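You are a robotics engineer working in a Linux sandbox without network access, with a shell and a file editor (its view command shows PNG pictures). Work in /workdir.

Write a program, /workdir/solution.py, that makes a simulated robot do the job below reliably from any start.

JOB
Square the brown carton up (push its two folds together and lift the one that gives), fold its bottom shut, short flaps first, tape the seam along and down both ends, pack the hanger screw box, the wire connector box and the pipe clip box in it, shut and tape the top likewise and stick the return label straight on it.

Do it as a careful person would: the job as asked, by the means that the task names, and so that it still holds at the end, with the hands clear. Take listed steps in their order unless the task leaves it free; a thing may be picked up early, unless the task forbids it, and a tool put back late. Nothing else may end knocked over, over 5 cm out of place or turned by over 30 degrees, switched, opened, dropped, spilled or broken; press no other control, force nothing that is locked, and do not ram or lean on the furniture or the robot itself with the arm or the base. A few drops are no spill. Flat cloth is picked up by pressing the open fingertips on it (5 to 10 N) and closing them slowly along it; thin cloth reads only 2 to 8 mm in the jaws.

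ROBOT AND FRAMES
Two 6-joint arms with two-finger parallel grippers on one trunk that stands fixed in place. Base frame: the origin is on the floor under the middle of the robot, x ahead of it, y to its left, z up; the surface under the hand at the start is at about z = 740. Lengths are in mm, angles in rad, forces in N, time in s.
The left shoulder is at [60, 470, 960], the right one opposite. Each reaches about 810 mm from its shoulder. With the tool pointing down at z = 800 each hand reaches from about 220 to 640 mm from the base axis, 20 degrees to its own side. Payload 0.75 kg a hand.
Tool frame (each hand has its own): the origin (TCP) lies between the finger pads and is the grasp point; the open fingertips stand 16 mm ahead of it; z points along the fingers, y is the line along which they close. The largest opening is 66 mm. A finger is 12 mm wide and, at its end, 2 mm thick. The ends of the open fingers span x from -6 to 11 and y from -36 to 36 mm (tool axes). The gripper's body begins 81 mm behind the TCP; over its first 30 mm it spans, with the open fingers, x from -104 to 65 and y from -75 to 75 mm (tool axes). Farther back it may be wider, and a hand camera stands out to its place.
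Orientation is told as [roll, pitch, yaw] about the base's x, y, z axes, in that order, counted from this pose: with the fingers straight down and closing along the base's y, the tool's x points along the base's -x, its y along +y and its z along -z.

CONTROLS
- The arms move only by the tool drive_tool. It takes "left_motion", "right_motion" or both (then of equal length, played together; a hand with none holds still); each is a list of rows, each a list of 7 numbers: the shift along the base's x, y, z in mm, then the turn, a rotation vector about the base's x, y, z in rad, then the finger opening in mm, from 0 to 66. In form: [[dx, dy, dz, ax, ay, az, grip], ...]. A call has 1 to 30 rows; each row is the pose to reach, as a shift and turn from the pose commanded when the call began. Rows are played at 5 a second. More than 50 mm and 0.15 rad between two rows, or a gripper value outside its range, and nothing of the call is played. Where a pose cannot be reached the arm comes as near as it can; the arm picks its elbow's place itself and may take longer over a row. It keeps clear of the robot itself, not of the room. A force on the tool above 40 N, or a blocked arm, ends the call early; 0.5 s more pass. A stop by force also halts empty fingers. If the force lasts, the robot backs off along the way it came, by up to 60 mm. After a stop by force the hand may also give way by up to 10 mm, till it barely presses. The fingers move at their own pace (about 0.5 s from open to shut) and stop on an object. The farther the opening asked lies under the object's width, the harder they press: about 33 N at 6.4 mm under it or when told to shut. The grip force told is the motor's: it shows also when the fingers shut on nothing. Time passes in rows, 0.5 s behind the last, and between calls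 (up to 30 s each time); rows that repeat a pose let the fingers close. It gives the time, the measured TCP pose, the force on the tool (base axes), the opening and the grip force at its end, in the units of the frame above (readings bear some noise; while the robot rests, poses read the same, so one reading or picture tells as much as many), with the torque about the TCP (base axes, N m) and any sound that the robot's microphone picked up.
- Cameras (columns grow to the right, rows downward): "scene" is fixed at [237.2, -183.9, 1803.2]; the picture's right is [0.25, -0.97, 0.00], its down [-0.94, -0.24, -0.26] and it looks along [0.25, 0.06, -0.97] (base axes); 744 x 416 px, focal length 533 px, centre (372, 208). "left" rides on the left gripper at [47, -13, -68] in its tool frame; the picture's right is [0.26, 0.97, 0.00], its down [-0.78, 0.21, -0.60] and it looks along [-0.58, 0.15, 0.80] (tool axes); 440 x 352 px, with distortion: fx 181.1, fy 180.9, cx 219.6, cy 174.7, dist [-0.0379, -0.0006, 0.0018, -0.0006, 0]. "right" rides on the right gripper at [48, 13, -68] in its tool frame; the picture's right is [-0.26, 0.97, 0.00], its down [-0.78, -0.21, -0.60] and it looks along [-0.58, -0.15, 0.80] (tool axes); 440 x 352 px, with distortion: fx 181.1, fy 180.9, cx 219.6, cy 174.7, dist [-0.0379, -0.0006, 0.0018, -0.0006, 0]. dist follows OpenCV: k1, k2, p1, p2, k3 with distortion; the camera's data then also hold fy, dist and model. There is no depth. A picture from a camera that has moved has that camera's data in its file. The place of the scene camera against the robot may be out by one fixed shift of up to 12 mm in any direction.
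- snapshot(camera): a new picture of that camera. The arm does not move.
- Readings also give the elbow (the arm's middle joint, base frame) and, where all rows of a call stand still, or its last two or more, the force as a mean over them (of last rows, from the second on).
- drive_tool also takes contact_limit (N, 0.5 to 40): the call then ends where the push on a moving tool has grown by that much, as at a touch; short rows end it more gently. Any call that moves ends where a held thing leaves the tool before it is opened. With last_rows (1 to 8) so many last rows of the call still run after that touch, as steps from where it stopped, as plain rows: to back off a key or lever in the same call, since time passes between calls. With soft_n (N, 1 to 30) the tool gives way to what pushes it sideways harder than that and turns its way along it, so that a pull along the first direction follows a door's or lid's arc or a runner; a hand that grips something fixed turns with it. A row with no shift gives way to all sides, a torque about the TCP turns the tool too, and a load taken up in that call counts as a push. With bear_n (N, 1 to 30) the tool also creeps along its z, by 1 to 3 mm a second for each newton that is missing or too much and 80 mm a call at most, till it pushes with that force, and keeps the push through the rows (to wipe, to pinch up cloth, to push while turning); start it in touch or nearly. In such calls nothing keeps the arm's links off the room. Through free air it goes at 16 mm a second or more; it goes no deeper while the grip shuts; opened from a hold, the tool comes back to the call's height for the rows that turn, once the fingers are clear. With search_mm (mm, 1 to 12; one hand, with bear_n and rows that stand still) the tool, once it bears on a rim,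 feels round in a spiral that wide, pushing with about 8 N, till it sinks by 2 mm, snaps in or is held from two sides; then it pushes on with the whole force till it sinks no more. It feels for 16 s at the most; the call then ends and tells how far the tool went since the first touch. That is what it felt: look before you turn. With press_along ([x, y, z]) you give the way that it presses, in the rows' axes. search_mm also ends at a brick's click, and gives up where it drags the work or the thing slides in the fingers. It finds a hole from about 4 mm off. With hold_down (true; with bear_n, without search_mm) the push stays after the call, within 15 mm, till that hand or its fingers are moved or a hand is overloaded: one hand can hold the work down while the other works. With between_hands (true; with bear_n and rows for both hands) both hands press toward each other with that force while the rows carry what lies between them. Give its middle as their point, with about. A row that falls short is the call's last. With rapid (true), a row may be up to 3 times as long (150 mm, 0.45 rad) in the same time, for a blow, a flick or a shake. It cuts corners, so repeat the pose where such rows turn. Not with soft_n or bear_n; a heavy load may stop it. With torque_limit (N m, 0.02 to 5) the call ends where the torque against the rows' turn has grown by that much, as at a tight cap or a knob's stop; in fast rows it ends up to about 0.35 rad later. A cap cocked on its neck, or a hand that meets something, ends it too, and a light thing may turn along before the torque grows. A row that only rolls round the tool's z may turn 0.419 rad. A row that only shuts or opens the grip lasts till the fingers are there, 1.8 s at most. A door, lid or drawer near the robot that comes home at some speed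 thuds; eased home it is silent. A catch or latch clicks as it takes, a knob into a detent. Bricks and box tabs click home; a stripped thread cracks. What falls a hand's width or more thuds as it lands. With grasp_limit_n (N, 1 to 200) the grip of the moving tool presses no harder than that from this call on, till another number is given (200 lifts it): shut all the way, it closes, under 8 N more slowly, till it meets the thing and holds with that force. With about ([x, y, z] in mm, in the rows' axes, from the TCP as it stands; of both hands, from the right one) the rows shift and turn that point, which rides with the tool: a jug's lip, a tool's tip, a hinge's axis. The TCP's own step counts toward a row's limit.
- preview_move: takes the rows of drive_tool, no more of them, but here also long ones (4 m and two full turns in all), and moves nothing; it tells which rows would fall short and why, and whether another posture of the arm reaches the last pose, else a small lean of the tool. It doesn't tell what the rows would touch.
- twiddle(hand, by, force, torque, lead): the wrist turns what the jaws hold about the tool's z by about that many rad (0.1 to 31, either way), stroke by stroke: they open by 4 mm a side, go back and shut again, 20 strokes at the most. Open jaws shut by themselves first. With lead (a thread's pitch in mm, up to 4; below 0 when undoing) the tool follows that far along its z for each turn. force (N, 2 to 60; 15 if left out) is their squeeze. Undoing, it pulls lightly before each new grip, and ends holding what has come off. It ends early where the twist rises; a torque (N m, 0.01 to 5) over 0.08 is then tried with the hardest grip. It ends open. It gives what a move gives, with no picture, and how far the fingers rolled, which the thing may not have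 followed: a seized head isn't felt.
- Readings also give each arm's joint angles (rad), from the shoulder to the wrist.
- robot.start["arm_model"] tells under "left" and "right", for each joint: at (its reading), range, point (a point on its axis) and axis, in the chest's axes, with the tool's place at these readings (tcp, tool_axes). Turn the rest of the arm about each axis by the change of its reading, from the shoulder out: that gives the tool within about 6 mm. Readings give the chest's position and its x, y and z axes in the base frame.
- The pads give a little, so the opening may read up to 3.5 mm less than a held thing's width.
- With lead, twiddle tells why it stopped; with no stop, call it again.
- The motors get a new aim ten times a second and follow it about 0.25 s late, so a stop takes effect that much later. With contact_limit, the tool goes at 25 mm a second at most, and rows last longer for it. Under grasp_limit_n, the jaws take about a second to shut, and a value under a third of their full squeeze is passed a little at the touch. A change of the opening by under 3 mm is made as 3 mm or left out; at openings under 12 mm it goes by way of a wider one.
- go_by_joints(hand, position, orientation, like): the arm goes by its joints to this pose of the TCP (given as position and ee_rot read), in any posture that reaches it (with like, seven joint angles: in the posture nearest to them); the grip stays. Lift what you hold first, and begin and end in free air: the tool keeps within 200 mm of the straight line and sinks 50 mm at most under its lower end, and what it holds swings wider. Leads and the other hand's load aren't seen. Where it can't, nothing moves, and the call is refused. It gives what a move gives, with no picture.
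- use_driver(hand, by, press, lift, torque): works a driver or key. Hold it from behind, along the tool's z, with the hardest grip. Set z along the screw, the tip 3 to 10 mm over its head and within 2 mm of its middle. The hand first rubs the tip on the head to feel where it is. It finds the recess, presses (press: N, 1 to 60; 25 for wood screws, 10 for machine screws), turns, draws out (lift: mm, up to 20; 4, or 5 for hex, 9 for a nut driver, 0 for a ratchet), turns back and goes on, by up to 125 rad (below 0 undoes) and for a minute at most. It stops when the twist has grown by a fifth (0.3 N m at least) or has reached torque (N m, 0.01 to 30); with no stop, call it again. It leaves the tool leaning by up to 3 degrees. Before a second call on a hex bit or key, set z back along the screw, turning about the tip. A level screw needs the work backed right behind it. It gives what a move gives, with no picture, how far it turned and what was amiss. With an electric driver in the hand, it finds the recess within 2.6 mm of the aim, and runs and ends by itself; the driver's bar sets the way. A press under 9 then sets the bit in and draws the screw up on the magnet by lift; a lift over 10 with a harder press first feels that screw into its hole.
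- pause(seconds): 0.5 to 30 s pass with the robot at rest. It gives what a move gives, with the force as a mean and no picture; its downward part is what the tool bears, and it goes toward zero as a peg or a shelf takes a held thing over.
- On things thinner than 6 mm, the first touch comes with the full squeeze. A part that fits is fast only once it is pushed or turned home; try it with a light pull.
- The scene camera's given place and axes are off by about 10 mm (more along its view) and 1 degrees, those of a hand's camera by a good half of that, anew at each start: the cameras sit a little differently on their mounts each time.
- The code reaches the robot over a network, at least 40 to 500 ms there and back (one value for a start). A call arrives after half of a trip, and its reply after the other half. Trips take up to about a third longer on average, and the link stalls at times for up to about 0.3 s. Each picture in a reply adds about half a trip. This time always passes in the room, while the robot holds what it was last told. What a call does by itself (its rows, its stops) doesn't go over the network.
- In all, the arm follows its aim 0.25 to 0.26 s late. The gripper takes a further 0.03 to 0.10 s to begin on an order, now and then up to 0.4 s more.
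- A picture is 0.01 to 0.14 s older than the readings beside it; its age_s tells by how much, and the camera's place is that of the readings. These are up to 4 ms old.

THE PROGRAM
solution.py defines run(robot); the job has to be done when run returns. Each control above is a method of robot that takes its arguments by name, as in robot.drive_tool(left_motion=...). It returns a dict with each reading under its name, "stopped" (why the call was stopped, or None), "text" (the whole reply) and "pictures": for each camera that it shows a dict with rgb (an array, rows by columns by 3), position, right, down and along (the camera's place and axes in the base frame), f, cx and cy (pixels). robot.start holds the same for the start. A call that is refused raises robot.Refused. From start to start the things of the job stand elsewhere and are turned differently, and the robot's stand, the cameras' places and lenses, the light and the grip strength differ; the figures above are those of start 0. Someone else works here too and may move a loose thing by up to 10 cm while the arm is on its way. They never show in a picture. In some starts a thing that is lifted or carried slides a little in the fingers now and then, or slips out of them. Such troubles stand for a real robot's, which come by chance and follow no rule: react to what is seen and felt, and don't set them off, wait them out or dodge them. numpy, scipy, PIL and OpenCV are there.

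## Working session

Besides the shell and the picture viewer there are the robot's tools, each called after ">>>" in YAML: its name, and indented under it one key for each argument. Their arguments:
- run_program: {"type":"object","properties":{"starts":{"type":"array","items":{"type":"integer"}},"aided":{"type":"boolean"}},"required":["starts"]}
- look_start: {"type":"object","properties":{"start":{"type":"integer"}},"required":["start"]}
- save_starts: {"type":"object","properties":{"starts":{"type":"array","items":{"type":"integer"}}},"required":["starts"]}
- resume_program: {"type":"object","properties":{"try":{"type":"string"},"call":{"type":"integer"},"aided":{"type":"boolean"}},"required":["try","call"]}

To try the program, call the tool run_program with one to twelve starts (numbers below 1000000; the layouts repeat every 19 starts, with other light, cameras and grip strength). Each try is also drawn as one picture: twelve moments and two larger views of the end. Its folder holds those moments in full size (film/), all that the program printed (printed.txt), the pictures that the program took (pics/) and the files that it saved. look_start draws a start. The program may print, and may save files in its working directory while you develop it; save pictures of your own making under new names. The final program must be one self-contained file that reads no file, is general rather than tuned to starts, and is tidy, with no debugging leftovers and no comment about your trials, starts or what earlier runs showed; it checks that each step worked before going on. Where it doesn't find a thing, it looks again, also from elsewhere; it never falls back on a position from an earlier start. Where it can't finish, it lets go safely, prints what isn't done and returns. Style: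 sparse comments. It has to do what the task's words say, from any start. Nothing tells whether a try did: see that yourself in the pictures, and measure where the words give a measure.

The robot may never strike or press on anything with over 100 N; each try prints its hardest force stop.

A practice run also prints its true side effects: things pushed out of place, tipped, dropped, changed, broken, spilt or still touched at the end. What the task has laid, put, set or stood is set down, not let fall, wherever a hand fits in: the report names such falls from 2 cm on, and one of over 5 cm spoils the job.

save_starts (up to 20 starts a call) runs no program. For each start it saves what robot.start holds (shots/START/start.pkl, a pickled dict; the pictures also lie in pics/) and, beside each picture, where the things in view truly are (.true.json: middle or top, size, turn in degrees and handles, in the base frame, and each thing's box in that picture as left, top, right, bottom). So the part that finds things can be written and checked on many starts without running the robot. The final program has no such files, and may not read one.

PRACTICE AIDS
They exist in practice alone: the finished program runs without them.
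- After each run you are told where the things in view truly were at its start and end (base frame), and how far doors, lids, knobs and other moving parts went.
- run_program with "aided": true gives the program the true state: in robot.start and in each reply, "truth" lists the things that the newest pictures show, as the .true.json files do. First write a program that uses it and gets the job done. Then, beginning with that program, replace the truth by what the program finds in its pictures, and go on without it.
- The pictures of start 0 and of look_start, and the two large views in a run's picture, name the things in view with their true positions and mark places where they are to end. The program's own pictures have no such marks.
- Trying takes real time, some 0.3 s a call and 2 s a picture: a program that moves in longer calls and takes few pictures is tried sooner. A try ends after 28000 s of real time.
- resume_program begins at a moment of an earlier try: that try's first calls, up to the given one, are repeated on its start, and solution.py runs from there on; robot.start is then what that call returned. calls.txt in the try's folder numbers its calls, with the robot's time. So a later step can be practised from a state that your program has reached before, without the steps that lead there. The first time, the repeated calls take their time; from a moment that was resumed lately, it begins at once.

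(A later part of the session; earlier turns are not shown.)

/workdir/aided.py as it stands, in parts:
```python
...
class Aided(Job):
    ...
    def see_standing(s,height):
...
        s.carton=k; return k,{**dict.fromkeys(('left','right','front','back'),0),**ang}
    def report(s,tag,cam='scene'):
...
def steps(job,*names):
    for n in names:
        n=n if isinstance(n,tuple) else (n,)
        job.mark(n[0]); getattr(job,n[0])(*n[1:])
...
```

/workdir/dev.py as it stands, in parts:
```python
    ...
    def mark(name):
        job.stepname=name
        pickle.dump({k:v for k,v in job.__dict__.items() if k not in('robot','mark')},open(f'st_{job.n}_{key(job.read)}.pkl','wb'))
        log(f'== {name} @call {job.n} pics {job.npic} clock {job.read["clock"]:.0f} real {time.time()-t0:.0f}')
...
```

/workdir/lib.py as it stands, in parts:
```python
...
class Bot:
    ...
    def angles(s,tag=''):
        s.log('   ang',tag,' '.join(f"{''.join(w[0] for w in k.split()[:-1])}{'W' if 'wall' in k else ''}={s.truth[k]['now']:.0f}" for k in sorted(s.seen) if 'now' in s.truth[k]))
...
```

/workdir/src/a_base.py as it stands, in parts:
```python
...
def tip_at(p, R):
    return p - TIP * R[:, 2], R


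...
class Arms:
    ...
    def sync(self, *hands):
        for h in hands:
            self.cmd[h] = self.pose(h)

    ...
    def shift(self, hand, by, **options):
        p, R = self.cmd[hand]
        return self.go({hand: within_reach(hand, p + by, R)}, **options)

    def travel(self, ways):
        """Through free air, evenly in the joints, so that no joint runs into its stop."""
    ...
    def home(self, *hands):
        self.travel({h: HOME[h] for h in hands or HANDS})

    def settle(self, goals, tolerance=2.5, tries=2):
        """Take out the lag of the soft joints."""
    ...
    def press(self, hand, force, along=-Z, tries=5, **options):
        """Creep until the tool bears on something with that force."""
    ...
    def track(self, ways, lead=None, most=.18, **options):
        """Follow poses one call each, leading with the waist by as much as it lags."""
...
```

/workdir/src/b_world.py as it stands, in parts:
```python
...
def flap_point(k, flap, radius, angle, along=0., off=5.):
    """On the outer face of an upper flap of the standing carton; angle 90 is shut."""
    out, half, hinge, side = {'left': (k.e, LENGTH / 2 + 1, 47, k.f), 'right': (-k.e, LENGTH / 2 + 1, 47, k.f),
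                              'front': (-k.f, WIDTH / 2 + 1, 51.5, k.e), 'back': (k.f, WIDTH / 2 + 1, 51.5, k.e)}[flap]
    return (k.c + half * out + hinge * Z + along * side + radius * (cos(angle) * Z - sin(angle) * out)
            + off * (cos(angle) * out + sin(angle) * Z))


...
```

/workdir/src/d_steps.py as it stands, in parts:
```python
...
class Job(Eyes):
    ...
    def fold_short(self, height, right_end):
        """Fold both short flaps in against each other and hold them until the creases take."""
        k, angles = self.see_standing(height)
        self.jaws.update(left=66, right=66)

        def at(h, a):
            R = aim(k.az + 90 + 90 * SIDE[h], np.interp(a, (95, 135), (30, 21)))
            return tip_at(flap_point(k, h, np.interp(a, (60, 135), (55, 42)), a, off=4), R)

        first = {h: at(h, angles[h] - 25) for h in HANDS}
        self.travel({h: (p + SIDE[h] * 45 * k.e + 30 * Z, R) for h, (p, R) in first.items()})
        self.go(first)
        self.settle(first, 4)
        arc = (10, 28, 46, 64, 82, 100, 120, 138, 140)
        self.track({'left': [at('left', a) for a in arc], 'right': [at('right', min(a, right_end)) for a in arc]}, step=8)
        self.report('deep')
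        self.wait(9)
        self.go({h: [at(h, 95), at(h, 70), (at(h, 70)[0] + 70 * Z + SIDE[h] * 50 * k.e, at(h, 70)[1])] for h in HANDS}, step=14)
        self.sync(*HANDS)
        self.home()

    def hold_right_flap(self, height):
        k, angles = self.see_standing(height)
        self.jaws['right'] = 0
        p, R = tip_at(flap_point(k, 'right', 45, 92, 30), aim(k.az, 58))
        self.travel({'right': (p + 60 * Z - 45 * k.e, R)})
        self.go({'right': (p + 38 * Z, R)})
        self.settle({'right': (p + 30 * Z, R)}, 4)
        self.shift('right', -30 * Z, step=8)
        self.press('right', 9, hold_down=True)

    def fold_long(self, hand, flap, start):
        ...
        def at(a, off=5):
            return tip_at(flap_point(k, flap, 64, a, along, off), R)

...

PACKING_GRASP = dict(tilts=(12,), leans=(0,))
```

```bash
cd /workdir && cat dev.py aided.py cfg.py lg.sh lk.py last.sh; cat aid.py | head -120
```

```text
"""Harness: logging, truth, saving and resuming. Not part of the final program."""
import sys, os, glob, pickle, json, time, traceback, types
import numpy as np
np.set_printoptions(precision=1, suppress=True, linewidth=220)
def source(): return '\n\n'.join(open(f).read() for f in sorted(glob.glob('/workdir/src/[a-z]_*.py')))
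def load():
    m=types.ModuleType('sol'); sys.modules['sol']=m
    for f in sorted(glob.glob('/workdir/src/[a-z]_*.py')): exec(compile(open(f).read(),f,'exec'),m.__dict__)
    return m
def key(r): return '%.1f_%.0f_%.0f'%(r['clock'],r['left_position'][0],r['right_position'][0])
def run(robot):
    S=load(); cfg={}
    exec(compile(open('/workdir/cfg.py').read(),'cfg','exec'),S.__dict__)
    logf=open('log.txt','a'); t0=time.time()
    def log(*a): print(*[np.round(x,1) if isinstance(x,(float,np.ndarray)) else x for x in a],file=logf,flush=True)
    S.log=log; S.print=log
    I=lambda v:'('+','.join('%.0f'%x for x in v)+')'
    S.I=I
    class Dev(S.Aided if hasattr(S,'Aided') else S.Job):
        n=0; npic=0; verbose=True
        def call(s,control,**a):
            before={h:s.pose(h) for h in S.HANDS}
            t1=time.time(); c1=s.read['clock']; r=super().call(control,**a); s.n+=1; print(control,len(a.get('left_motion',a.get('right_motion',[]))),'bear_n' in a,round(s.read['clock']-c1,2),round(time.time()-t1,2),file=open('times.txt','a'))
            if 'truth' in r and control=='snapshot':
                s.seen=[t['name'].replace('brown carton ','') for t in r['truth']]
                s.truth={**s.truth,**dict(zip(s.seen,r['truth']))}
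            if control=='snapshot':
                s.npic+=1; c=a['camera']; who=[f.name for f in traceback.extract_stack() if f.filename.startswith('/workdir/src') or f.filename=='cfg']
                pic={k:v for k,v in r['pictures'][c].items() if k!='rgb'}
                import cv2; os.makedirs('p',exist_ok=True); cv2.imwrite(f'p/{s.n:04d}_{c}.png',r['pictures'][c]['rgb'][...,::-1])
                pickle.dump(dict(pic=pic,truth=r.get('truth'),who=who,pose={h:s.pose(h) for h in S.HANDS},jaws=dict(s.jaws),step=s.stepname),open(f'p/{s.n:04d}_{c}.pkl','wb'))
            if control=='drive_tool':
                ex={k:v for k,v in r.items() if k not in ('clock','stopped','text','pictures','truth','chest position','chest axes') and not k.startswith(('left_','right_')) and 'joints allow' not in k and 'stop' not in k}
                txt=''
                for h in S.HANDS:
                    if h+'_motion' in a:
                        want=s.cmd[h][0]+np.array(a[h+'_motion'][-1][:3])
                        txt+=f" {h[0].upper()}{I(s.pose(h)[0])} lag{I(want-s.pose(h)[0])} F{I(s.force(h))} g{s.opening(h):.0f}"
                opt=''.join(f' {k[:4]}{v}' for k,v in a.items() if k in('bear_n','contact_limit'))
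                bad=(' !!'+r['stopped'][:70] if r['stopped'] else '')+(' '+str(ex)[:150] if ex else '')
                print(f'#{s.n}{txt}{opt}{bad}',file=logf,flush=True)
            return r
    if robot.start['clock']>0:
        want=[float(x) for x in key(robot.start).split('_')]
        fs=sorted([f for f in glob.glob('/workdir/runs/*/st_*.pkl') if np.allclose([float(x) for x in f[:-4].split('_')[-3:]],want,atol=1.01)],key=os.path.getmtime)
        if not fs: raise SystemExit('no state '+key(robot.start))
        job=Dev.__new__(Dev); job.__dict__.update(pickle.load(open(fs[-1],'rb'))); job.robot=robot; job.read=robot.start
    else:
        job=Dev(robot); job.truth={t['name'].replace('brown carton ',''):t for t in robot.start.get('truth',[])}; job.seen=list(job.truth); job.stepname=''
    def mark(name):
        job.stepname=name
        pickle.dump({k:v for k,v in job.__dict__.items() if k not in('robot','mark')},open(f'st_{job.n}_{key(job.read)}.pkl','wb'))
        log(f'== {name} @call {job.n} pics {job.npic} clock {job.read["clock"]:.0f} real {time.time()-t0:.0f}')
    job.mark=mark
    try: S.main(job)
    except Exception: log(traceback.format_exc()[-900:])
    mark('end')
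EDGES={(630,-71):(298,336),(615,89):(280,438),(582,50):(234,452),(615,-61):(282,328),(587,-34):(270,242),(620,80):(300,464),(526,-130):(188,302),(558,-148):(220,248),(531,-9):(330,370),(559,75):(290,404),(576,27):(280,330),(652,81):(342,428),(570,-20):(294,340),(605,19):(302,388),(509,-2):(276,388),(641,-62):(274,338),(520,-20):(214,326)}
class Aided(Job):
    def tbox(s,n): t=s.truth[n]; return Thing(level(t['centre'],TABLE),t['yaw'],BOXES[n])
    def survey(s):
        s.home(); s.snap('scene'); s.snap('right'); T=s.truth
        l=T['return label']; a=l['yaw']+90
        s.label=Thing(l['centre'],a); s.feeder=Thing(level(l['centre'],TABLE)+14*heading(a),a,(145,118,75))
        g=T['red tape gun']; s.gun=Thing(level(g['centre'],TABLE),g['yaw'],GUN)
        s.edge,s.left_edge=EDGES[min(EDGES,key=lambda k:norm(vec(*k)-l['centre'][:2]))]
        s.boxes={n:s.tbox(n) for n in BOXES}; s.tlying()
    def see_box(s,h,n): s.snap(h); return s.tbox(n)
    def tlying(s):
        T=s.truth; t=T['inside']; s.carton=Thing(level(t['top'],TABLE+4)+45*heading(t['yaw']+90),t['yaw']+180)
        w=[T[k]['now'] if k!='back wall' else 180-T[k]['now'] for k in ('left wall','right wall','back wall') if k in s.seen]
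        log('  lying',I(s.carton.c),s.carton.az,w); return s.carton,(w or [0])[0]
    def see_lying(s): s.snap('scene'); return s.tlying()
    def tstand(s,height):
        T=s.truth; t=T['inside']; k=Thing(level(t['top'],height),wrap(t['yaw']-90,180)+90)
        up='bottom' if height>850 else 'top'; ang={}
        for n in ('left','right','front','back'):
            m=f'{n} {up} flap'
            if m in s.seen:
                d=k.local(vec(*T[m]['pivot'])); ang[('left' if d[0]>0 else 'right') if n in('left','right') else ('back' if d[1]>0 else 'front')]=T[m]['now']
        return k,ang
    def see_standing(s,height):
        s.snap('scene'); s.height=height; k,ang=s.tstand(height); log('  standing',I(k.c),k.az,ang,s.truth['inside']['top'][2],s.shear())
        s.carton=k; return k,{**dict.fromkeys(('left','right','front','back'),0),**ang}
    def report(s,tag,cam='scene'):
        s.snap(cam); k,ang=s.tstand(s.height); log('  ',tag,I(k.c),k.az,ang,s.truth['inside']['top'][2],s.shear()); return k
    def shear(s): T=s.truth; return [T[k]['now'] if k!='back wall' else 180-T[k]['now'] for k in ('left wall','right wall','back wall') if k in s.seen][:1]
def steps(job,*names):
    for n in names:
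        n=n if isinstance(n,tuple) else (n,)
        job.mark(n[0]); getattr(job,n[0])(*n[1:])
CAMT={'left':(vec(47,-13,-68),np.array([[.26,.97,0],[-.78,.21,-.6],[-.58,.15,.8]]).T),'right':(vec(48,13,-68),np.array([[-.26,.97,0],[-.78,-.21,-.6],[-.58,-.15,.8]]).T)}
def campose(h,eye,at,up=Z):
    o,C=CAMT[h]; u,_,vt=np.linalg.svd(C); C=u@vt
    z=unit(at-eye); y=unit(up-z*(up@z)); R=np.stack([np.cross(y,z),y,z],1)@C.T
    return eye-R@o,R
exec(open('/workdir/aided.py').read())
def main(job):
    s=job; k,a=s.see_standing(ON_FLAPS)
    for n in s.seen:
        if 'flap' in n or 'wall' in n: t=s.truth[n]; log(n,I(k.local(vec(*t['centre']))),I(k.local(vec(*t['pivot']))),t['now'])
    def at(h,a,r=60): return tip_at(flap_point(k,h,r,a,off=4),aim(k.az+90+90*SIDE[h],27))
    first={h:at(h,-25) for h in HANDS}
    s.travel({h: (p + SIDE[h] * 45 * k.e + 30 * Z, R) for h, (p, R) in first.items()}); s.go(first); s.settle(first,4)
    lead=None
    for a in (0,8,16,24,32,40):
        lead=s.track({h:[at(h,a)] for h in HANDS},lead,step=5); log([I(k.local(s.tip(h))) for h in HANDS]); s.report(a)
        if a in (0,24): s.snap('left'); s.snap('right')
#!/bin/bash
# lg.sh [from-pattern] [q]: compact log of the last run; q hides plain moves
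f=$(./last.sh)/log.txt
if [ -n "$2" ]; then sed -n "/${1:-.}/,\$p" $f | grep -v '^#' --line-buffered | cut -c1-220; sed -n "/${1:-.}/,\$p" $f | grep '^#.*\(!!\|{\)' | cut -c1-200 | head -20; else sed -n "/${1:-.}/,\$p" $f | cut -c1-220; fi
import sys,glob,cv2,os
from mont import mont
# lk.py cols scale filter [run] [crop x0,y0,x1,y1]; hand pictures are turned upright
runs=sorted(glob.glob('/workdir/runs/*'),key=lambda s:int(os.path.basename(s).split('_')[0]))
run=runs[-1] if len(sys.argv)<5 or sys.argv[4]=='-' else glob.glob(f'/workdir/runs/{sys.argv[4]}*')[0]
fs=sorted(glob.glob(run+'/p/*.png')); flt=sys.argv[3] if len(sys.argv)>3 else ''
if flt.startswith('film'): fs=sorted(glob.glob(run+'/film/*.png')); flt=flt[4:]
if ':' in flt:
    c,sl=flt.split('/') if '/' in flt else ('',flt)
    fs=[f for f in fs if c in os.path.basename(f)][slice(*[int(x) if x else None for x in sl.split(':')])]
else: fs=[f for f in fs if any(k in os.path.basename(f) for k in flt.split(','))]
ims=[cv2.imread(f) for f in fs]
ims=[i[::-1,::-1].copy() if 'left' in f or 'right' in f else i for i,f in zip(ims,fs)]
if len(sys.argv)>5: a,b,c,d=map(int,sys.argv[5].split(',')); ims=[i[b:d,a:c] if i.shape[1]>500 else i for i in ims]
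mont(ims,int(sys.argv[1]),'/workdir/v/a.png',float(sys.argv[2]),[os.path.basename(f) for f in fs]); print(run,len(fs))
#!/bin/bash
ls -d /workdir/runs/* | sort -V | tail -1
from lib import *
SH={'left':V(60,470,960),'right':V(60,-470,960)}
HOME={'left':(V(300,420,1050),rpy(0,0,0)),'right':(V(300,-480,1050),rpy(0,0,0))}
def settle(b,h,p,R=None,n=2,tol=1.5):
    for _ in range(n):
        q,Q=b.pose(h); e=p-q
        if np.linalg.norm(e)<tol: break
        b.mv(h,b.cmd[h][0]+e, None if R is None else R@Q.T@b.cmd[h][1])
def grasp_pose(h,c,yaw):
    best=None
    for k in (0,1):
        for t in np.radians([0,10,-10,20,-20,30,-30]):
          for u in np.radians([0,5,-5,10,-10]):
            R=rv(Z*(yaw+k*np.pi))@rv(Y*t)@rv(X*u)@R0
            m=min(margin(h,c+V(0,0,z),R) for z in (0,80))
            q=ik(h,c,R)
            if m>.15:
                s=abs(t)+3*abs(u)+.1*abs(q[5])
                if best is None or s<best[0]: best=(s,R)
    return best
def move_box(b,h,name,to,toyaw):
    t=b.truth[name]; c=V(*t['centre']); c[2]=768; yaw=np.radians(t['yaw'])
    s,R=grasp_pose(h,c,yaw)
    b.go(**{h:[(c+V(0,0,80),R,66)]}); b.mv(h,c+V(0,0,35)); settle(b,h,c+V(0,0,35),R)
    b.by(h,[0,0,-35],v=15); b.mv(h,g=0,grasp_limit_n=15,hold=4)
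    b.by(h,[0,0,80])
    R2=rv(Z*((toyaw-yaw+np.pi/2)%np.pi-np.pi/2))@R
    b.mv(h,V(*to,850),R2); b.mv(h,V(*to,770),v=15); b.mv(h,g=66,hold=2); b.by(h,[0,0,90])
def aim(az,t,roll=0): return rv(Z*np.radians(az))@rv(-Y*np.radians(t))@R0@rv(Z*np.radians(roll))
def tip(b,h): p,R=b.pose(h); return p+16*R[:,2]
def tcp(t,R): return np.array(t,float)-16*R[:,2]
def cart(b):
    t=b.truth['inside']; b.log('   inside',t['top'],t['yaw'], *[(k,b.truth[k]['centre']) for k in ('brown carton',) if k in b.seen])
def press(b,h,n=5,rows=12,d=(0,0,-1),**kw):
    b.go(**{h:(None,None,None)},hold=rows-1,bear_n=n,press_along=list(d),tag='press',**kw)
CAM={'left':(V(47,-13,-68),np.array([[.26,.97,0],[-.78,.21,-.6],[-.58,.15,.8]]).T),'right':(V(48,13,-68),np.array([[-.26,.97,0],[-.78,-.21,-.6],[-.58,-.15,.8]]).T)}
def campose(h,eye,at,up=Z):
    o,C=CAM[h]; u,_,vt=np.linalg.svd(C); C=u@vt
    R=frame(np.array(at,float)-eye,y=up)@C.T
    return np.array(eye,float)-R@o,R
def st(b,tag=''):
    T=b.truth; g=lambda k:(round(T[k]['now']) if k in b.seen else '-')
    w=[T[k]['now'] if k!='back wall' else 180-T[k]['now'] for k in ('left wall','right wall','back wall') if k in b.seen]
    b.log(f"   {tag} in={T['inside']['top']}/{T['inside']['yaw']:.0f} W={w[:1]} B(lrfb)=",*[g(s+' bottom flap') for s in ('left','right','front','back')],'T=',*[g(s+' top flap') for s in ('left','right','front','back')], 'bw',T['back wall']['pivot'] if 'back wall' in b.seen else '')
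def sync(b,*hs):
    for h in hs or HANDS: b.cmd[h]=b.pose(h)
def touch(b,h,n=4,d=(0,0,-1),tries=5,**kw):
    for i in range(tries):
        p=b.pose(h)[0]; press(b,h,n,10,d,**kw)
        if (b.pose(h)[0]-p)@unit(d)<2: return True
    return False
def gunframe(d,phi):
    phi=np.radians(phi); u=-np.cos(phi)*d-np.sin(phi)*Z; v=-np.sin(phi)*d+np.cos(phi)*Z
    return np.stack([u,v,np.cross(u,v)],1)
def gst(b,tag=''):
    t=b.truth.get('red tape gun'); p,R=b.pose('right')
    if 'red tape gun' in b.seen: b.log('   gun',tag,{k:v for k,v in t.items() if k not in('name','box','size')},'c in tool',(R.T@(V(*t['centre'])-p)).round(),'h',(R.T@(V(*t['handles'][0])-p)).round())
    ex=[k for k in b.seen if 'tape' in k and 'gun' not in k]
    for k in ex: b.log('   ',b.truth[k])
def gp(P,phi,d=-Y,off=V(5,-38,246)):
    G=gunframe(d,phi); R=np.stack([-G[:,2],G[:,1],G[:,0]],1)
    return np.array(P,float)-R@off,R
def gst(b,tag=''):
    t=b.truth.get('red tape gun'); p,R=b.pose('right')
    if 'red tape gun' in b.seen:
        c=V(*t['centre']); hh=V(*t['handles'][0])
        b.log('   gun',tag,'foot',t['foot_top_z'][0],'c',(R.T@(c-p)).round(),'h',(R.T@(hh-p)).round(),'in',b.truth['inside']['top'],b.truth['inside']['yaw'])
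    for k in b.seen:
        if 'tape' in k and 'gun' not in k: b.log('   ',b.truth[k])
def gp(P,phi,d=-Y,off=V(5,-38,246),lean=0):
    G=gunframe(d,phi); R=np.stack([-G[:,2],G[:,1],G[:,0]],1)@rv(Y*np.radians(lean))
    return np.array(P,float)-R@off,R
def cfr(b):
    """centre, long axis (right->left wall), up axis (top flaps -> bottom flaps), third axis, from truth"""
    T=b.truth; g=lambda k:V(*T[k]['centre'])
    b.log('   seen',[k for k in b.seen if 'wall' in k])
    c=(g('left wall')+g('right wall'))/2; e=unit(g('left wall')-g('right wall')); n=V(*T['left wall']['axis'])
    return c,e,unit(n),np.cross(n,e)
def carry(b,c0,steps,n=6,v=15,w=.08):
    """steps: list of (centre, rotation since start)"""
    P={h:b.cmd[h] for h in HANDS}; way={h:[] for h in HANDS}; c,Q=c0,np.eye(3)
    for c1,Q1 in steps:
        a=rlog(Q1@Q.T); m=int(max(np.linalg.norm(c1-c)/v,np.linalg.norm(a)/w))+1
        for j in range(1,m+1):
            q=rv(a*j/m)@Q
            for h in HANDS: way[h].append((c+(c1-c)*j/m+q@(P[h][0]-c0),q@P[h][1],b.grip[h]))
        c,Q=c1,Q1
    return b.play(way,'carry',bear_n=n,between_hands=True)
def walls(b):
    T=b.truth; b.log('   ',*[(k[:2],T[k]['centre']) for k in ('left wall','right wall','back wall','brown carton') if k in b.seen],'ax',T['left wall']['axis'])
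def take_gun(b):
    h='right'
    b.jump(h,V(380,-640,1000),R0); b.mv(h,g=50); b.snap('right')
    t=b.truth['red tape gun']; G=rv(Z*np.radians(t['yaw'])); u=G[:,0]
    c=V(*t['handles'][0])-7*u-2*Z; R=G@R0
    b.mv(h,c+V(0,0,50),R); settle(b,h,c+V(0,0,50),R,1); b.by(h,[0,0,-50],v=15); b.mv(h,g=0,hold=4,grasp_limit_n=200)
    b.go(right=[(c+20*u+100*Z,R),(c+70*u+200*Z,R),(c+70*u+300*Z,R)],v=20); gst(b)
    b.mv(h,grasp_limit_n=10,g=0,hold=8); gst(b); b.mv(h,grasp_limit_n=200,g=0,hold=5); gst(b)
def gunoff(b):
    t=b.truth['red tape gun']; p,R=b.pose('right'); c=R.T@(V(*t['centre'])-p); hh=R.T@(V(*t['handles'][0])-p)
    return hh+V(0,-36,225)
def flap_pt(c,n,half,zh,r,a,off=5):
    """n: outward normal of the wall"""
    a=np.radians(a); return c+n*half+Z*zh+r*(np.cos(a)*Z-np.sin(a)*n)+off*(np.cos(a)*n+np.sin(a)*Z)
def az(v): return np.degrees(np.arctan2(v[1],v[0]))
def home(b,h,p,R):
    b.jump(h,p,R)
def tang(h,p): r=(p-SH[h])*V(1,1,0); return np.cross(Z,unit(r))
def swing(h,p,R,a): Q=rv(Z*a); return SH[h]+Q@(p-SH[h]),Q@R
def waist(h,p,R): w=p-199.7*R[:,2]-SH[h]; return np.arctan2(w[1],w[0])
def track(b,ways,gain=.9,top=.2,bias=None,rep=None,**kw):
    """follow poses one call each, making up for the waist's lag"""
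    bias=bias or {h:0. for h in ways}
    for k in range(len(next(iter(ways.values())))):
        b.go(**{h:swing(h,*ways[h][k][:2],bias[h]) for h in ways},**kw)
        for h in ways:
            p=ways[h][k][0]; err=(p-b.pose(h)[0])@tang(h,p)/np.linalg.norm((p-SH[h])[:2])
            bias[h]=float(np.clip(bias[h]+gain*err,-top,top))
        if rep: rep(bias)
    return bias
```

```bash
cd /workdir && ./lg.sh | head -70; ls runs | tail -5; cat lib.py | head -60
```

```text
  standing (429,-143,875) 117.0 {'right': -0.0, 'front': 0.0, 'back': 0.0} 921.0 [88.1]
right bottom flap (-125,0,91) (-125,0,48) -0.0
front bottom flap (-1,-87,95) (-1,-87,52) 0.0
right wall (-125,0,1) (-121,-85,1) 88.1
right top flap (-125,0,-88) (-125,0,-45) 0.2
front top flap (-0,-85,-92) (-1,-87,-49) 1.3
back bottom flap (-6,87,95) (-6,87,52) 0.0
#96 L(336,37,1027) lag(1,0,-8) F(-6,7,-2) g66 R(521,-328,1016) lag(-0,4,3) F(-16,-2,-4) g66
#97 L(356,-1,995) lag(1,-2,-6) F(-7,11,-2) g66 R(504,-285,978) lag(-4,2,11) F(19,4,2) g66
#98 L(360,-7,980) lag(-1,2,2) F(8,-12,1) g66 R(501,-285,989) lag(-4,3,11) F(18,4,2) g66
#99 L(358,-3,987) lag(-1,2,4) F(9,-13,2) g66 R(500,-282,989) lag(-4,3,11) F(13,2,-0) g66
#100 L(369,-24,1002) lag(-0,-1,-6) F(-4,8,-2) g66 R(491,-266,991) lag(-2,5,6) F(-8,-3,-4) g66
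['(127,1,113)', '(-130,-1,101)']
   0 (429,-144,875) 117.0 {'left': 0.1, 'right': -0.0, 'front': 0.0, 'back': 0.0} 921.0 [88.1]
#104 L(373,-30,1002) lag(-1,-3,-5) F(-10,15,-4) g66 R(489,-260,991) lag(-6,11,6) F(3,-1,0) g66
['(119,1,112)', '(-125,-1,101)']
   8 (428,-145,875) 119.0 {'left': 5.6, 'right': 4.5, 'front': 0.0, 'back': 0.0} 921.0 [88.1]
#106 L(375,-38,1001) lag(-1,-3,-6) F(-12,17,-4) g66 R(488,-253,988) lag(-12,18,7) F(17,-0,3) g66
['(112,-0,112)', '(-118,2,98)']
   16 (428,-145,875) 120.0 {'left': 12.5, 'right': 11.3, 'front': 0.0, 'back': 0.0} 921.0 [88.1]
#108 L(380,-45,1000) lag(-2,-4,-7) F(-11,18,-3) g66 R(484,-244,986) lag(-16,22,7) F(18,-0,4) g66
['(103,0,110)', '(-107,3,96)']
   24 (428,-144,875) 120.0 {'left': 20.8, 'right': 21.9, 'front': 0.0, 'back': 0.0} 921.0 [88.1]
#112 L(383,-53,996) lag(-2,-3,-7) F(-12,19,-4) g66 R(477,-232,980) lag(-17,23,9) F(18,1,3) g66
['(95,0,106)', '(-94,2,91)']
   32 (427,-144,875) 120.0 {'left': 30.5, 'right': 35.3, 'front': 0.0, 'back': 0.0} 921.0 [88.7]
#114 L(386,-58,992) lag(-2,-4,-7) F(-12,20,-4) g66 R(473,-225,975) lag(-17,23,9) F(19,1,3) g66
['(89,0,102)', '(-86,2,86)']
   40 (427,-143,875) 120.0 {'left': 37.8, 'right': 46.2, 'front': 0.0, 'back': 0.0} 921.0 [88.8]
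== end @call 115 pics 19 clock 193 real 19
045_start5
046_start5
047_start5
048_start5
049_start5
import numpy as np, json, pickle, cv2, os
from scipy.spatial.transform import Rotation as Rot
np.set_printoptions(precision=2, suppress=True, linewidth=200)
R0=np.diag([-1.,1,-1]); HANDS=('left','right')
V=lambda *a: np.array(a,float)
X,Y,Z=np.eye(3)
def unit(v): v=np.asarray(v,float); return v/np.linalg.norm(v)
def rv(a): return Rot.from_rotvec(np.array(a,float)).as_matrix()
def rlog(R): return Rot.from_matrix(R).as_rotvec()
def rpy(r,p,y): return Rot.from_euler('xyz',[r,p,y]).as_matrix()@R0
def erot(R): return Rot.from_matrix(R@R0).as_euler('xyz')
def frame(z,x=None,y=None):
    z=unit(z)
    if y is None:
        x=unit(x-z*np.dot(x,z)); y=np.cross(z,x)
    else:
        y=unit(y-z*np.dot(y,z)); x=np.cross(y,z)
    return np.stack([x,y,z],1)
def hd(a): return V(np.cos(a),np.sin(a),0)
LIM=np.array([[-3.054,3.054],[-1.815,1.2217],[.035,3.1067],[-3.054,3.054],[-1.8326,2.199],[-3.054,3.054]])
LU=np.hypot(300,60); AU=np.arctan2(60,300)
MIR=np.diag([1.,-1,1])
def ik(h,p,R,flip=False):
    if h=='left': p=MIR@p; R=MIR@R@MIR
    w=p-199.7*R[:,2]-V(60,-470,960)
    q1=np.arctan2(w[1],w[0]); r=np.hypot(w[0],w[1]); d=np.hypot(r,w[2])
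    if d>LU+300-.01: return None
    a=np.arctan2(r,w[2])
    u=a-np.arccos((d*d+LU*LU-9e4)/(2*d*LU)); f=a+np.arccos((d*d+9e4-LU*LU)/(600*d))
    q2=u-AU; q3=f-q2
    M=(rv(Z*q1)@rv(Y*f)).T@R
    q5=np.arccos(np.clip(M[2,2],-1,1)); q4=np.arctan2(M[1,2],M[0,2]); q6=np.arctan2(M[2,1],-M[2,0])
    q=V(q1,q2,q3,q4,q5,q6)
    if flip: q[3]-=np.pi*np.sign(q4); q[4]=-q5; q[5]-=np.pi*np.sign(q6)
    return q
def margin(h,p,R):
    q=ik(h,p,R)
    return -9 if q is None else float(np.min(np.minimum(q-LIM[:,0],LIM[:,1]-q)))
class Bot:
    def __init__(s,robot):
        s.robot=robot; s.r=robot.start; s.f=open('log.txt','a'); s.truth={}; s.n=0; s.rec=[]
        s.take(s.r)
        s.cmd={h:s.pose(h) for h in HANDS}; s.grip={h:66. if s.r[h+'_gripper_force']<3 and s.r[h+'_opening']>60 else (0. if s.r[h+'_gripper_force']>3 else s.r[h+'_opening']) for h in HANDS}
    def log(s,*a): print(*a,file=s.f,flush=True)
    def take(s,r):
        if 'left_position' in r: s.r=r
        if 'truth' in r:
            for t in r['truth']: s.truth[t['name'].replace('brown carton ','')]=t
            s.seen=[t['name'].replace('brown carton ','') for t in r['truth']]
        return r
    def pose(s,h): return np.array(s.r[h+'_position']), rpy(*s.r[h+'_ee_rot'])
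    def force(s,h): return np.array(s.r[h+'_ft_force'])
    def q(s,h): return np.array(s.r[h+'_joint angles'])[[0,1,3,4,5,6]]
    KN=('clock','stopped','text','pictures','truth','chest position','chest axes')
    def show(s,tag,hands):
        r=s.r
        for h in hands:
            p,R=s.pose(h)
            s.log(f"#{s.n} {tag} {h[0].upper()} p",p.round().astype(int),'e',np.array(r[h+'_ee_rot']),'lag',(s.cmd[h][0]-p).round().astype(int),'F',s.force(h).round().astype(int),'g',r[h+'_opening'],round(r[h+'_gripper_force']))
        ex={k:v for k,v in r.items() if k not in s.KN and not k.startswith(('left_','right_')) and 'joints allow' not in k and 'stop' not in k}
```

View /workdir/start0/pics/000_scene.png

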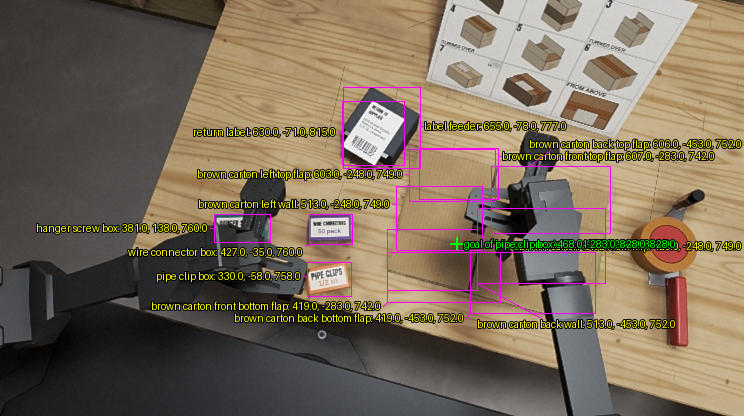

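```bash
cd /workdir && python3 - <<'E'
s=open('src/d_steps.py').read()
old=s[s.index("        def at(h, a):\n            R = aim(k.az + 90 + 90 * SIDE[h], np.interp"):s.index("        self.report('deep')")]
new='''        def at(h, a):
            R = aim(k.az + 90 + 90 * SIDE[h], np.interp(a, (95, 135), (27, 21)))
            return tip_at(flap_point(k, h, np.interp(a, (60, 135), (62, 44)), a, off=4), R)

        first = {h: at(h, angles[h] - 25) for h in HANDS}
        self.travel({h: (p + SIDE[h] * 45 * k.e + 30 * Z, R) for h, (p, R) in first.items()})
        self.go(first)
        self.settle(first, 3)
        arc = (-8, 0, 8, 16, 26, 38, 52, 68, 84, 102, 120, 138, 140)
        self.track({'left': [at('left', a) for a in arc], 'right': [at('right', min(a, right_end)) for a in arc]}, step=6)
'''
s=s.replace(old,new)
open('src/d_steps.py','w').write(s)
E
cat > cfg.py <<'E'
exec(open('/workdir/aided.py').read())
def main(job):
    steps(job,('shut',ON_FLAPS))
E
```

```text
(no output)
```

>>> resume_program:
  try: "048_start5"
  call: 94
  aided: true

```text
start 5: the program ran to its end; ended at 286 s after 65 calls; force stops 0; side effects: rt carton is still touched; rt carton front bottom is still touched; picture: runs/050_start5/film.png
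truly, at the start (base frame, mm): hanger screw box middle [398.0, 162.0, 760.0], turned 84.0 degrees; brown carton inside top [475.0, -165.0, 828.0], turned -90.0 degrees; wire connector box middle [503.0, 227.0, 760.0], turned -74.0 degrees; pipe clip box middle [512.0, 92.0, 758.0], turned 139.0 degrees; return label middle [620.0, 80.0, 815.0], turned -90.0 degrees; brown carton left bottom flap middle [430.0, -130.0, 749.0], turned to 0.0 degrees (shut 90.0, open 0.0); brown carton front bottom flap middle [426.0, -165.0, 742.0], turned to 0.0 degrees (shut 90.0, open 0.0); brown carton left wall middle [520.0, -130.0, 749.0], turned to 2.0 degrees (shut 90.0, open 0.0); brown carton back bottom flap middle [426.0, -335.0, 752.0], turned to 0.0 degrees (shut 90.0, open 0.0); brown carton back wall middle [520.0, -335.0, 752.0], turned to 178.0 degrees (shut 90.0, open 0.0); brown carton left top flap middle [610.0, -130.0, 749.0], turned to 0.0 degrees (shut 90.0, open 0.0); brown carton front top flap middle [614.0, -165.0, 742.0], turned to 0.0 degrees (shut 90.0, open 0.0); label feeder middle [646.0, 80.0, 777.0], turned -90.0 degrees; brown carton back top flap middle [614.0, -335.0, 752.0], turned to 0.0 degrees (shut 90.0, open 0.0)
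truly, at the end (base frame, mm): brown carton middle [422.0, -78.0, 873.0], turned -148.0 degrees; hanger screw box middle [407.0, 331.0, 760.0], turned 180.0 degrees; brown carton inside top [462.0, -141.0, 936.0], turned -148.0 degrees; wire connector box middle [503.0, 227.0, 760.0], turned -74.0 degrees; pipe clip box middle [543.0, 345.0, 758.0], turned 179.0 degrees; return label middle [620.0, 80.0, 815.0], turned -90.0 degrees; brown carton front bottom flap middle [411.0, -60.0, 964.0], turned to -0.7 degrees (shut 90.0, open 0.0); brown carton front top flap middle [434.0, -96.0, 782.0], turned to 1.5 degrees (shut 90.0, open 0.0); brown carton right bottom flap middle [395.0, -182.0, 938.0], turned to 89.1 degrees (shut 90.0, open 0.0); brown carton left bottom flap middle [528.0, -99.0, 939.0], turned to 88.4 degrees (shut 90.0, open 0.0); brown carton right wall middle [364.0, -214.0, 892.0], turned to 90.1 degrees (shut 90.0, open 0.0); brown carton left wall middle [571.0, -85.0, 892.0], turned to 90.1 degrees (shut 90.0, open 0.0); brown carton back wall middle [512.0, -221.0, 911.0], turned to 89.9 degrees (shut 90.0, open 0.0); brown carton right top flap middle [374.0, -231.0, 804.0], turned to 0.2 degrees (shut 90.0, open 0.0); brown carton left top flap middle [580.0, -103.0, 804.0], turned to 1.3 degrees (shut 90.0, open 0.0); brown carton back bottom flap middle [501.0, -204.0, 1003.0], turned to 0.7 degrees (shut 90.0, open 0.0)
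truly, parts that move: brown carton left bottom flap turns from 90 (shut) to 0 (open) degrees: 0 at the start, 0 to 146.2 on the way, 88.4 at the end; brown carton front bottom flap turns from 90 (shut) to 0 (open) degrees: 0 at the start, -0.7 to 12.7 on the way, -0.7 at the end; brown carton left wall turns from 90 (shut) to 0 (open) degrees: 2 at the start, 2 to 92.2 on the way, 90.1 at the end; brown carton back bottom flap turns from 90 (shut) to 0 (open) degrees: 0 at the start, -0.5 to 11.4 on the way, 0.7 at the end; brown carton back wall turns from 90 (shut) to 0 (open) degrees: 178 at the start, 87.8 to 178 on the way, 89.9 at the end; brown carton left top flap turns from 90 (shut) to 0 (open) degrees: 0 at the start, 0 to 1.4 on the way, 1.3 at the end; brown carton front top flap turns from 90 (shut) to 0 (open) degrees: 0 at the start, -3.9 to 4.2 on the way, 1.5 at the end; brown carton back top flap turns from 90 (shut) to 0 (open) degrees: 0 at the start, -1.2 to 4.7 on the way, -1.1 at the end
```

```bash
cd /workdir && ./lg.sh
```

```text
== shut @call 94 pics 8 clock 176 real 0
  standing (429,-143,875) 117.0 {'right': -0.0, 'front': 0.0, 'back': 0.0} 921.0 [88.1]
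#96 L(335,38,1028) lag(2,-0,-8) F(-6,8,-2) g66 R(523,-329,1018) lag(-2,5,3) F(-17,-2,-5) g66
#97 L(355,-1,998) lag(2,-2,-7) F(-7,11,-2) g66 R(504,-285,981) lag(-3,1,10) F(19,4,2) g66
#98 L(358,-6,980) lag(1,3,4) F(8,-14,0) g66 R(501,-285,991) lag(-4,3,10) F(19,3,2) g66
#99 L(358,-2,992) lag(-0,3,3) F(8,-13,1) g66 R(502,-285,990) lag(-5,3,11) F(18,3,2) g66
#100 L(366,-16,1004) lag(-1,-2,-7) F(-8,12,-5) g66 R(495,-274,995) lag(-2,5,2) F(-15,-5,-4) g66
#101 L(369,-23,1005) lag(-1,-3,-6) F(-8,14,-4) g66 R(492,-263,996) lag(-5,7,3) F(7,1,3) g66
#102 L(372,-32,1003) lag(-1,-2,-5) F(-9,17,-4) g66 R(490,-258,995) lag(-8,12,3) F(11,0,4) g66
#103 L(376,-38,1004) lag(-1,-3,-7) F(-11,18,-4) g66 R(487,-252,991) lag(-13,18,6) F(9,-2,1) g66
#104 L(381,-48,1002) lag(-2,-3,-8) F(-11,19,-4) g66 R(481,-239,986) lag(-15,21,8) F(19,-1,4) g66
#105 L(386,-58,995) lag(-2,-3,-8) F(-11,20,-3) g66 R(475,-228,978) lag(-17,23,9) F(18,-0,2) g66
#106 L(392,-69,984) lag(-3,-3,-7) F(-12,20,-3) g66 R(463,-210,970) lag(-13,18,7) F(17,3,4) g66
#107 L(396,-76,974) lag(-4,-3,-11) F(-11,18,-1) g66 R(461,-204,960) lag(-11,14,2) F(13,1,6) g66
#108 L(398,-80,961) lag(-6,-1,-14) F(4,-7,7) g66 R(460,-202,950) lag(-8,9,-4) F(6,-1,7) g66
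#109 L(395,-78,940) lag(-6,0,-10) F(9,-13,6) g66 R(460,-202,936) lag(-3,1,-7) F(5,2,8) g66
#110 L(390,-72,930) lag(-4,1,-14) F(-8,13,0) g66 R(465,-209,922) lag(1,-6,-5) F(4,4,6) g66
#111 L(384,-62,908) lag(-0,2,-1) F(11,-18,2) g66 R(469,-218,914) lag(5,-13,-7) F(1,5,8) g66
#112 L(386,-60,906) lag(1,2,-0) F(5,-8,-1) g66 R(472,-225,912) lag(6,-14,-6) F(-1,5,6) g66
   deep (426,-139,875) 121.0 {'left': 146.2, 'right': 144.9, 'front': 0.0, 'back': 0.0} 921.0 [87.5]
#115 L(375,-39,1024) lag(-2,6,7) F(11,-19,4) g66 R(486,-254,1023) lag(-1,1,7) F(-10,-2,-5) g66
#116 L(291,474,1112) lag(-1,-4,-22) F(7,0,4) g66 R(295,-469,1100) lag(-5,-1,-10) F(8,0,4) g66
== long @call 116 pics 10 clock 217 real 38
  standing (428,-142,875) 120.0 {'left': 97.2, 'right': 98.0, 'front': 0.0, 'back': 0.0} 921.0 [87.7]
#118 R(522,-246,998) lag(-1,3,-4) F(-19,-2,-2) g0
#119 R(500,-207,965) lag(-2,2,7) F(20,4,-1) g0
#120 R(501,-206,950) lag(-2,2,-8) F(4,1,3) g0
#121 R(500,-205,923) lag(-1,0,19) F(-2,-1,8) g0 bear9
#122 R(500,-205,923) lag(-2,0,0) F(0,-1,12) g0 bear9
   held (429,-141,875) 120.0 {'left': 96.8, 'right': 109.9, 'front': 0.0, 'back': 0.0} 921.0 [87.7]
#124 L(224,-33,1037) lag(5,-6,-13) F(-3,11,-2) g0
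#125 L(281,-126,1015) lag(4,-8,-11) F(-5,17,-5) g0
#126 L(284,-134,1004) lag(4,-7,-11) F(-5,19,-5) g0
#127 L(309,-115,1002) lag(4,-2,2) F(7,-22,2) g0
#128 L(323,-107,1001) lag(5,-2,1) F(7,-21,3) g0
#129 L(328,-104,999) lag(14,3,-3) F(4,-21,4) g0
#130 L(338,-98,996) lag(22,8,-9) F(1,-12,4) g0
#131 L(364,-83,980) lag(13,3,-4) F(5,-18,4) g0
#132 L(363,-83,968) lag(13,2,-7) F(4,-14,4) g0
#133 L(362,-82,956) lag(16,3,-9) F(2,-12,3) g0
#134 L(364,-82,943) lag(14,3,4) F(-1,-4,11) g0 bear9
#135 L(364,-82,943) lag(14,3,0) F(-3,-4,12) g0 bear9
   front (467,-132,875) 102.0 {'left': 88.6, 'right': 108.5, 'front': 8.4, 'back': 0.0} 921.0 [92.2]
#137 R(518,-240,958) lag(1,1,15) F(-18,-2,0) g0
#138 R(594,-258,1017) lag(-1,-1,5) F(-16,-3,-4) g0
#139 R(574,-159,995) lag(-5,0,7) F(-1,-2,-2) g0
#140 R(571,-160,994) lag(-7,1,16) F(27,8,3) g0
#141 R(548,-176,991) lag(-7,2,12) F(22,6,3) g0
#142 R(534,-185,990) lag(-8,6,10) F(22,5,2) g0
#143 R(522,-192,988) lag(-11,9,7) F(21,4,3) g0
#144 R(512,-199,981) lag(-15,14,5) F(22,3,4) g0
#145 R(503,-205,970) lag(-18,20,5) F(20,-1,3) g0
#146 R(500,-210,962) lag(-25,26,-1) F(21,-2,5) g0
#147 R(498,-211,951) lag(-31,32,-5) F(17,-5,5) g0
#148 R(498,-210,950) lag(-30,32,-5) F(17,-6,12) g0 bear9
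   back (432,-141,875) 54.0 {'left': 88.5, 'right': 89.2, 'front': 1.5, 'back': 9.5} 921.0 [90.7]
#150 L(349,-80,910) lag(30,0,45) F(-10,12,-3) g66
#151 L(351,-87,918) lag(42,6,33) F(-23,27,3) g65
#152 L(391,-65,914) lag(31,3,37) F(-18,23,-0) g66
#153 L(413,-52,913) lag(4,-14,38) F(-13,20,2) g66
#154 L(414,-55,888) lag(3,-11,63) F(-5,11,8) g66 bear10
#155 L(416,-56,884) lag(2,-9,4) F(-6,10,13) g66 bear10
#156 L(416,-56,884) lag(2,-9,0) F(-8,14,12) g66 bear10
#157 R(499,-229,1013) lag(-2,-1,38) F(-2,-0,-6) g0
#158 R(295,-470,1108) lag(-5,0,-18) F(8,0,4) g0
   straddled (462,-141,875) 32.0 {'left': 88.4, 'right': 89.1, 'front': -0.7, 'back': 0.7} 936.0 [90.1]
== end @call 159 pics 15 clock 286 real 117
```

```bash
cd /workdir && python3 - <<'E'
s=open('src/d_steps.py').read()
old=s[s.index("    def hold_right_flap(self, height):"):s.index("PACKING_GRASP = ")]
new='''    def fold_long(self, height):
        """Fold both long flaps in against each other; the left hand stays across the seam."""
        k, angles = self.see_standing(height)
        self.jaws.update(left=0, right=0)
        flap = {'left': 'front', 'right': 'back'}

        def at(h, a, off=5):
            R = aim(k.az + 180, 40) if h == 'left' else aim(k.az - 10, 40)
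            return tip_at(flap_point(k, flap[h], 66, a, 20 * SIDE[h], off), R)

        first = {h: at(h, angles[flap[h]] - 6, 22) for h in HANDS}
        self.travel({h: (p + SIDE[h] * 30 * k.e + 60 * Z, R) for h, (p, R) in first.items()})
        self.go(first, step=20)
        self.settle(first, 3)
        self.track({h: [at(h, a) for a in np.linspace(angles[flap[h]], 88, 9)] for h in HANDS}, step=6)
        self.report('folded')
        self.press('right', 8, hold_down=True)
        self.jaws['left'] = 66
        self.shift('left', 4 * Z, rest=3)
        self.track({'left': [tip_at(k.at(e, 0, 62), aim(k.az + 180, 30)) for e in (40, 62, 62)]}, step=8)
        self.press('left', 10, hold_down=True)
        self.shift('right', 100 * Z - 60 * k.e, step=15)
        self.sync('right')
        self.home('right')
        self.report('straddled')

    def shut(self, height):
        self.fold_short(height, 140 if height == ON_FLAPS else 98)
        self.mark('long')
        self.fold_long(height)


'''
s=s.replace(old,new)
open('src/d_steps.py','w').write(s)
E
cat > cfg.py <<'E'
exec(open('/workdir/aided.py').read())
def main(job):
    steps(job,('fold_long',ON_FLAPS))
E
```

```text
(no output)
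```

>>> resume_program:
  try: "050_start5"
  call: 116
  aided: true

```text
start 5: the program ran to its end; ended at 266 s after 28 calls; force stops 0; side effects: rt carton is still touched; picture: runs/051_start5/film.png
truly, at the start (base frame, mm): hanger screw box middle [398.0, 162.0, 760.0], turned 84.0 degrees; brown carton inside top [475.0, -165.0, 828.0], turned -90.0 degrees; wire connector box middle [503.0, 227.0, 760.0], turned -74.0 degrees; pipe clip box middle [512.0, 92.0, 758.0], turned 139.0 degrees; return label middle [620.0, 80.0, 815.0], turned -90.0 degrees; brown carton left bottom flap middle [430.0, -130.0, 749.0], turned to 0.0 degrees (shut 90.0, open 0.0); brown carton front bottom flap middle [426.0, -165.0, 742.0], turned to 0.0 degrees (shut 90.0, open 0.0); brown carton left wall middle [520.0, -130.0, 749.0], turned to 2.0 degrees (shut 90.0, open 0.0); brown carton back bottom flap middle [426.0, -335.0, 752.0], turned to 0.0 degrees (shut 90.0, open 0.0); brown carton back wall middle [520.0, -335.0, 752.0], turned to 178.0 degrees (shut 90.0, open 0.0); brown carton left top flap middle [610.0, -130.0, 749.0], turned to 0.0 degrees (shut 90.0, open 0.0); brown carton front top flap middle [614.0, -165.0, 742.0], turned to 0.0 degrees (shut 90.0, open 0.0); label feeder middle [646.0, 80.0, 777.0], turned -90.0 degrees; brown carton back top flap middle [614.0, -335.0, 752.0], turned to 0.0 degrees (shut 90.0, open 0.0)
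truly, at the end (base frame, mm): brown carton middle [439.0, -128.0, 876.0], turned -92.0 degrees; hanger screw box middle [407.0, 331.0, 760.0], turned 180.0 degrees; brown carton inside top [526.0, -132.0, 921.0], turned -92.0 degrees; wire connector box middle [503.0, 227.0, 760.0], turned -74.0 degrees; pipe clip box middle [543.0, 345.0, 758.0], turned 179.0 degrees; return label middle [620.0, 80.0, 815.0], turned -90.0 degrees; brown carton front top flap middle [440.0, -128.0, 783.0], turned to 0.2 degrees (shut 90.0, open 0.0); brown carton left top flap middle [531.0, -14.0, 787.0], turned to 1.4 degrees (shut 90.0, open 0.0); brown carton left wall middle [531.0, -13.0, 876.0], turned to 87.9 degrees (shut 90.0, open 0.0); brown carton right top flap middle [521.0, -256.0, 787.0], turned to 0.2 degrees (shut 90.0, open 0.0); brown carton left bottom flap middle [528.0, -56.0, 925.0], turned to 88.3 degrees (shut 90.0, open 0.0); brown carton front bottom flap middle [441.0, -128.0, 970.0], turned to 2.8 degrees (shut 90.0, open 0.0); brown carton back top flap middle [611.0, -141.0, 783.0], turned to 2.2 degrees (shut 90.0, open 0.0); brown carton right wall middle [521.0, -256.0, 876.0], turned to 87.9 degrees (shut 90.0, open 0.0); brown carton right bottom flap middle [524.0, -213.0, 924.0], turned to 89.1 degrees (shut 90.0, open 0.0); brown carton back wall middle [613.0, -141.0, 876.0], turned to 92.1 degrees (shut 90.0, open 0.0)
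truly, parts that move: brown carton left bottom flap turns from 90 (shut) to 0 (open) degrees: 0 at the start, 0 to 146.2 on the way, 88.3 at the end; brown carton front bottom flap turns from 90 (shut) to 0 (open) degrees: 0 at the start, 0 to 17.5 on the way, 2.8 at the end; brown carton left wall turns from 90 (shut) to 0 (open) degrees: 2 at the start, 2 to 92.1 on the way, 87.9 at the end; brown carton back bottom flap turns from 90 (shut) to 0 (open) degrees: 0 at the start, 0 to 39.8 on the way, 26.6 at the end; brown carton back wall turns from 90 (shut) to 0 (open) degrees: 178 at the start, 87.9 to 178 on the way, 92.1 at the end; brown carton left top flap turns from 90 (shut) to 0 (open) degrees: 0 at the start, 0 to 1.4 on the way, 1.4 at the end; brown carton front top flap turns from 90 (shut) to 0 (open) degrees: 0 at the start, -0.5 to 1.3 on the way, 0.2 at the end; brown carton back top flap turns from 90 (shut) to 0 (open) degrees: 0 at the start, -0.4 to 2.2 on the way, 2.2 at the end
```

```bash
cd /workdir && ./lg.sh
```

```text
== fold_long @call 116 pics 10 clock 217 real 0
  standing (428,-142,875) 120.0 {'left': 97.2, 'right': 98.0, 'front': 0.0, 'back': 0.0} 921.0 [87.7]
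#118 L(292,-146,1074) lag(6,-2,-12) F(-6,18,-7) g0 R(518,-155,1067) lag(-0,2,-5) F(-19,-7,-7) g0
#119 L(310,-167,1013) lag(4,-6,-11) F(-7,20,-3) g0 R(539,-119,1009) lag(2,8,-7) F(-11,-4,-1) g0 {'right hand out of reach, approached as far as the arm can': 'row 4 (row 4: the arm is stretched; short by 10.0 mm and 0.0 
#120 L(314,-173,1001) lag(-1,0,1) F(-8,20,-4) g0 R(537,-113,992) lag(-1,-1,10) F(22,9,1) g0
#121 L(314,-174,1001) lag(-1,1,2) F(-8,19,-5) g0 R(536,-114,999) lag(-2,-1,13) F(22,9,3) g0
#122 L(326,-168,989) lag(8,7,15) F(6,-22,3) g0 R(522,-121,1003) lag(-1,-2,2) F(23,11,8) g0
#123 L(335,-163,988) lag(18,12,16) F(2,-16,1) g0 R(513,-130,1002) lag(-3,-1,3) F(23,10,6) g0
#124 L(347,-156,988) lag(26,16,14) F(0,-14,1) g0 R(504,-140,999) lag(-6,5,3) F(23,8,6) g0
#125 L(355,-152,987) lag(37,22,10) F(-1,-14,1) g0 R(495,-144,994) lag(-11,8,2) F(24,9,4) g0
#126 L(358,-150,986) lag(53,33,3) F(1,-24,7) g0 R(486,-146,990) lag(-14,9,0) F(21,8,2) g0
#127 L(436,-104,978) lag(-1,2,3) F(5,-7,2) g0 R(464,-140,976) lag(-1,-0,5) F(18,8,1) g0
#128 L(398,-126,960) lag(-4,-1,10) F(9,-16,2) g0 R(463,-151,965) lag(1,-3,5) F(15,7,-1) g0
#129 L(395,-127,952) lag(-4,-1,6) F(6,-12,2) g0 R(460,-154,966) lag(2,-5,-8) F(8,4,6) g0
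#130 L(394,-127,943) lag(-3,-1,3) F(6,-10,2) g0 R(461,-155,967) lag(2,-8,-21) F(9,5,18) g0
   folded (428,-142,875) 120.0 {'left': 88.5, 'right': 89.2, 'back': 26.6} 921.0 [89.7]
#132 R(460,-157,967) lag(2,-7,-21) F(6,4,12) g0 bear8
#133 L(394,-126,942) lag(-2,-2,8) F(-4,8,-2) g66
#134 L(397,-104,952) lag(7,4,-1) F(-12,18,-4) g66
#135 L(398,-81,936) lag(1,3,15) F(12,-20,0) g66
#136 L(398,-80,935) lag(-3,-0,16) F(12,-19,0) g66
#137 L(397,-80,909) lag(-2,-0,42) F(5,-7,2) g66 bear10
#138 L(397,-80,872) lag(-2,0,37) F(2,-2,4) g66 bear10
#139 L(396,-80,827) lag(-1,-0,45) F(-2,3,3) g66 bear10
#140 L(396,-80,783) lag(-1,-0,43) F(1,-2,4) g66 bear10
#141 L(396,-81,762) lag(-1,1,22) F(-7,9,11) g66 bear10
#142 R(491,-213,1054) lag(2,-2,13) F(-16,-5,-4) g0
#143 R(294,-468,1096) lag(-4,-2,-6) F(7,0,4) g0
   straddled (526,-132,875) 88.0 {'left': 88.3, 'right': 89.1, 'front': 2.8} 921.0 [87.9]
== end @call 144 pics 13 clock 266 real 47
```

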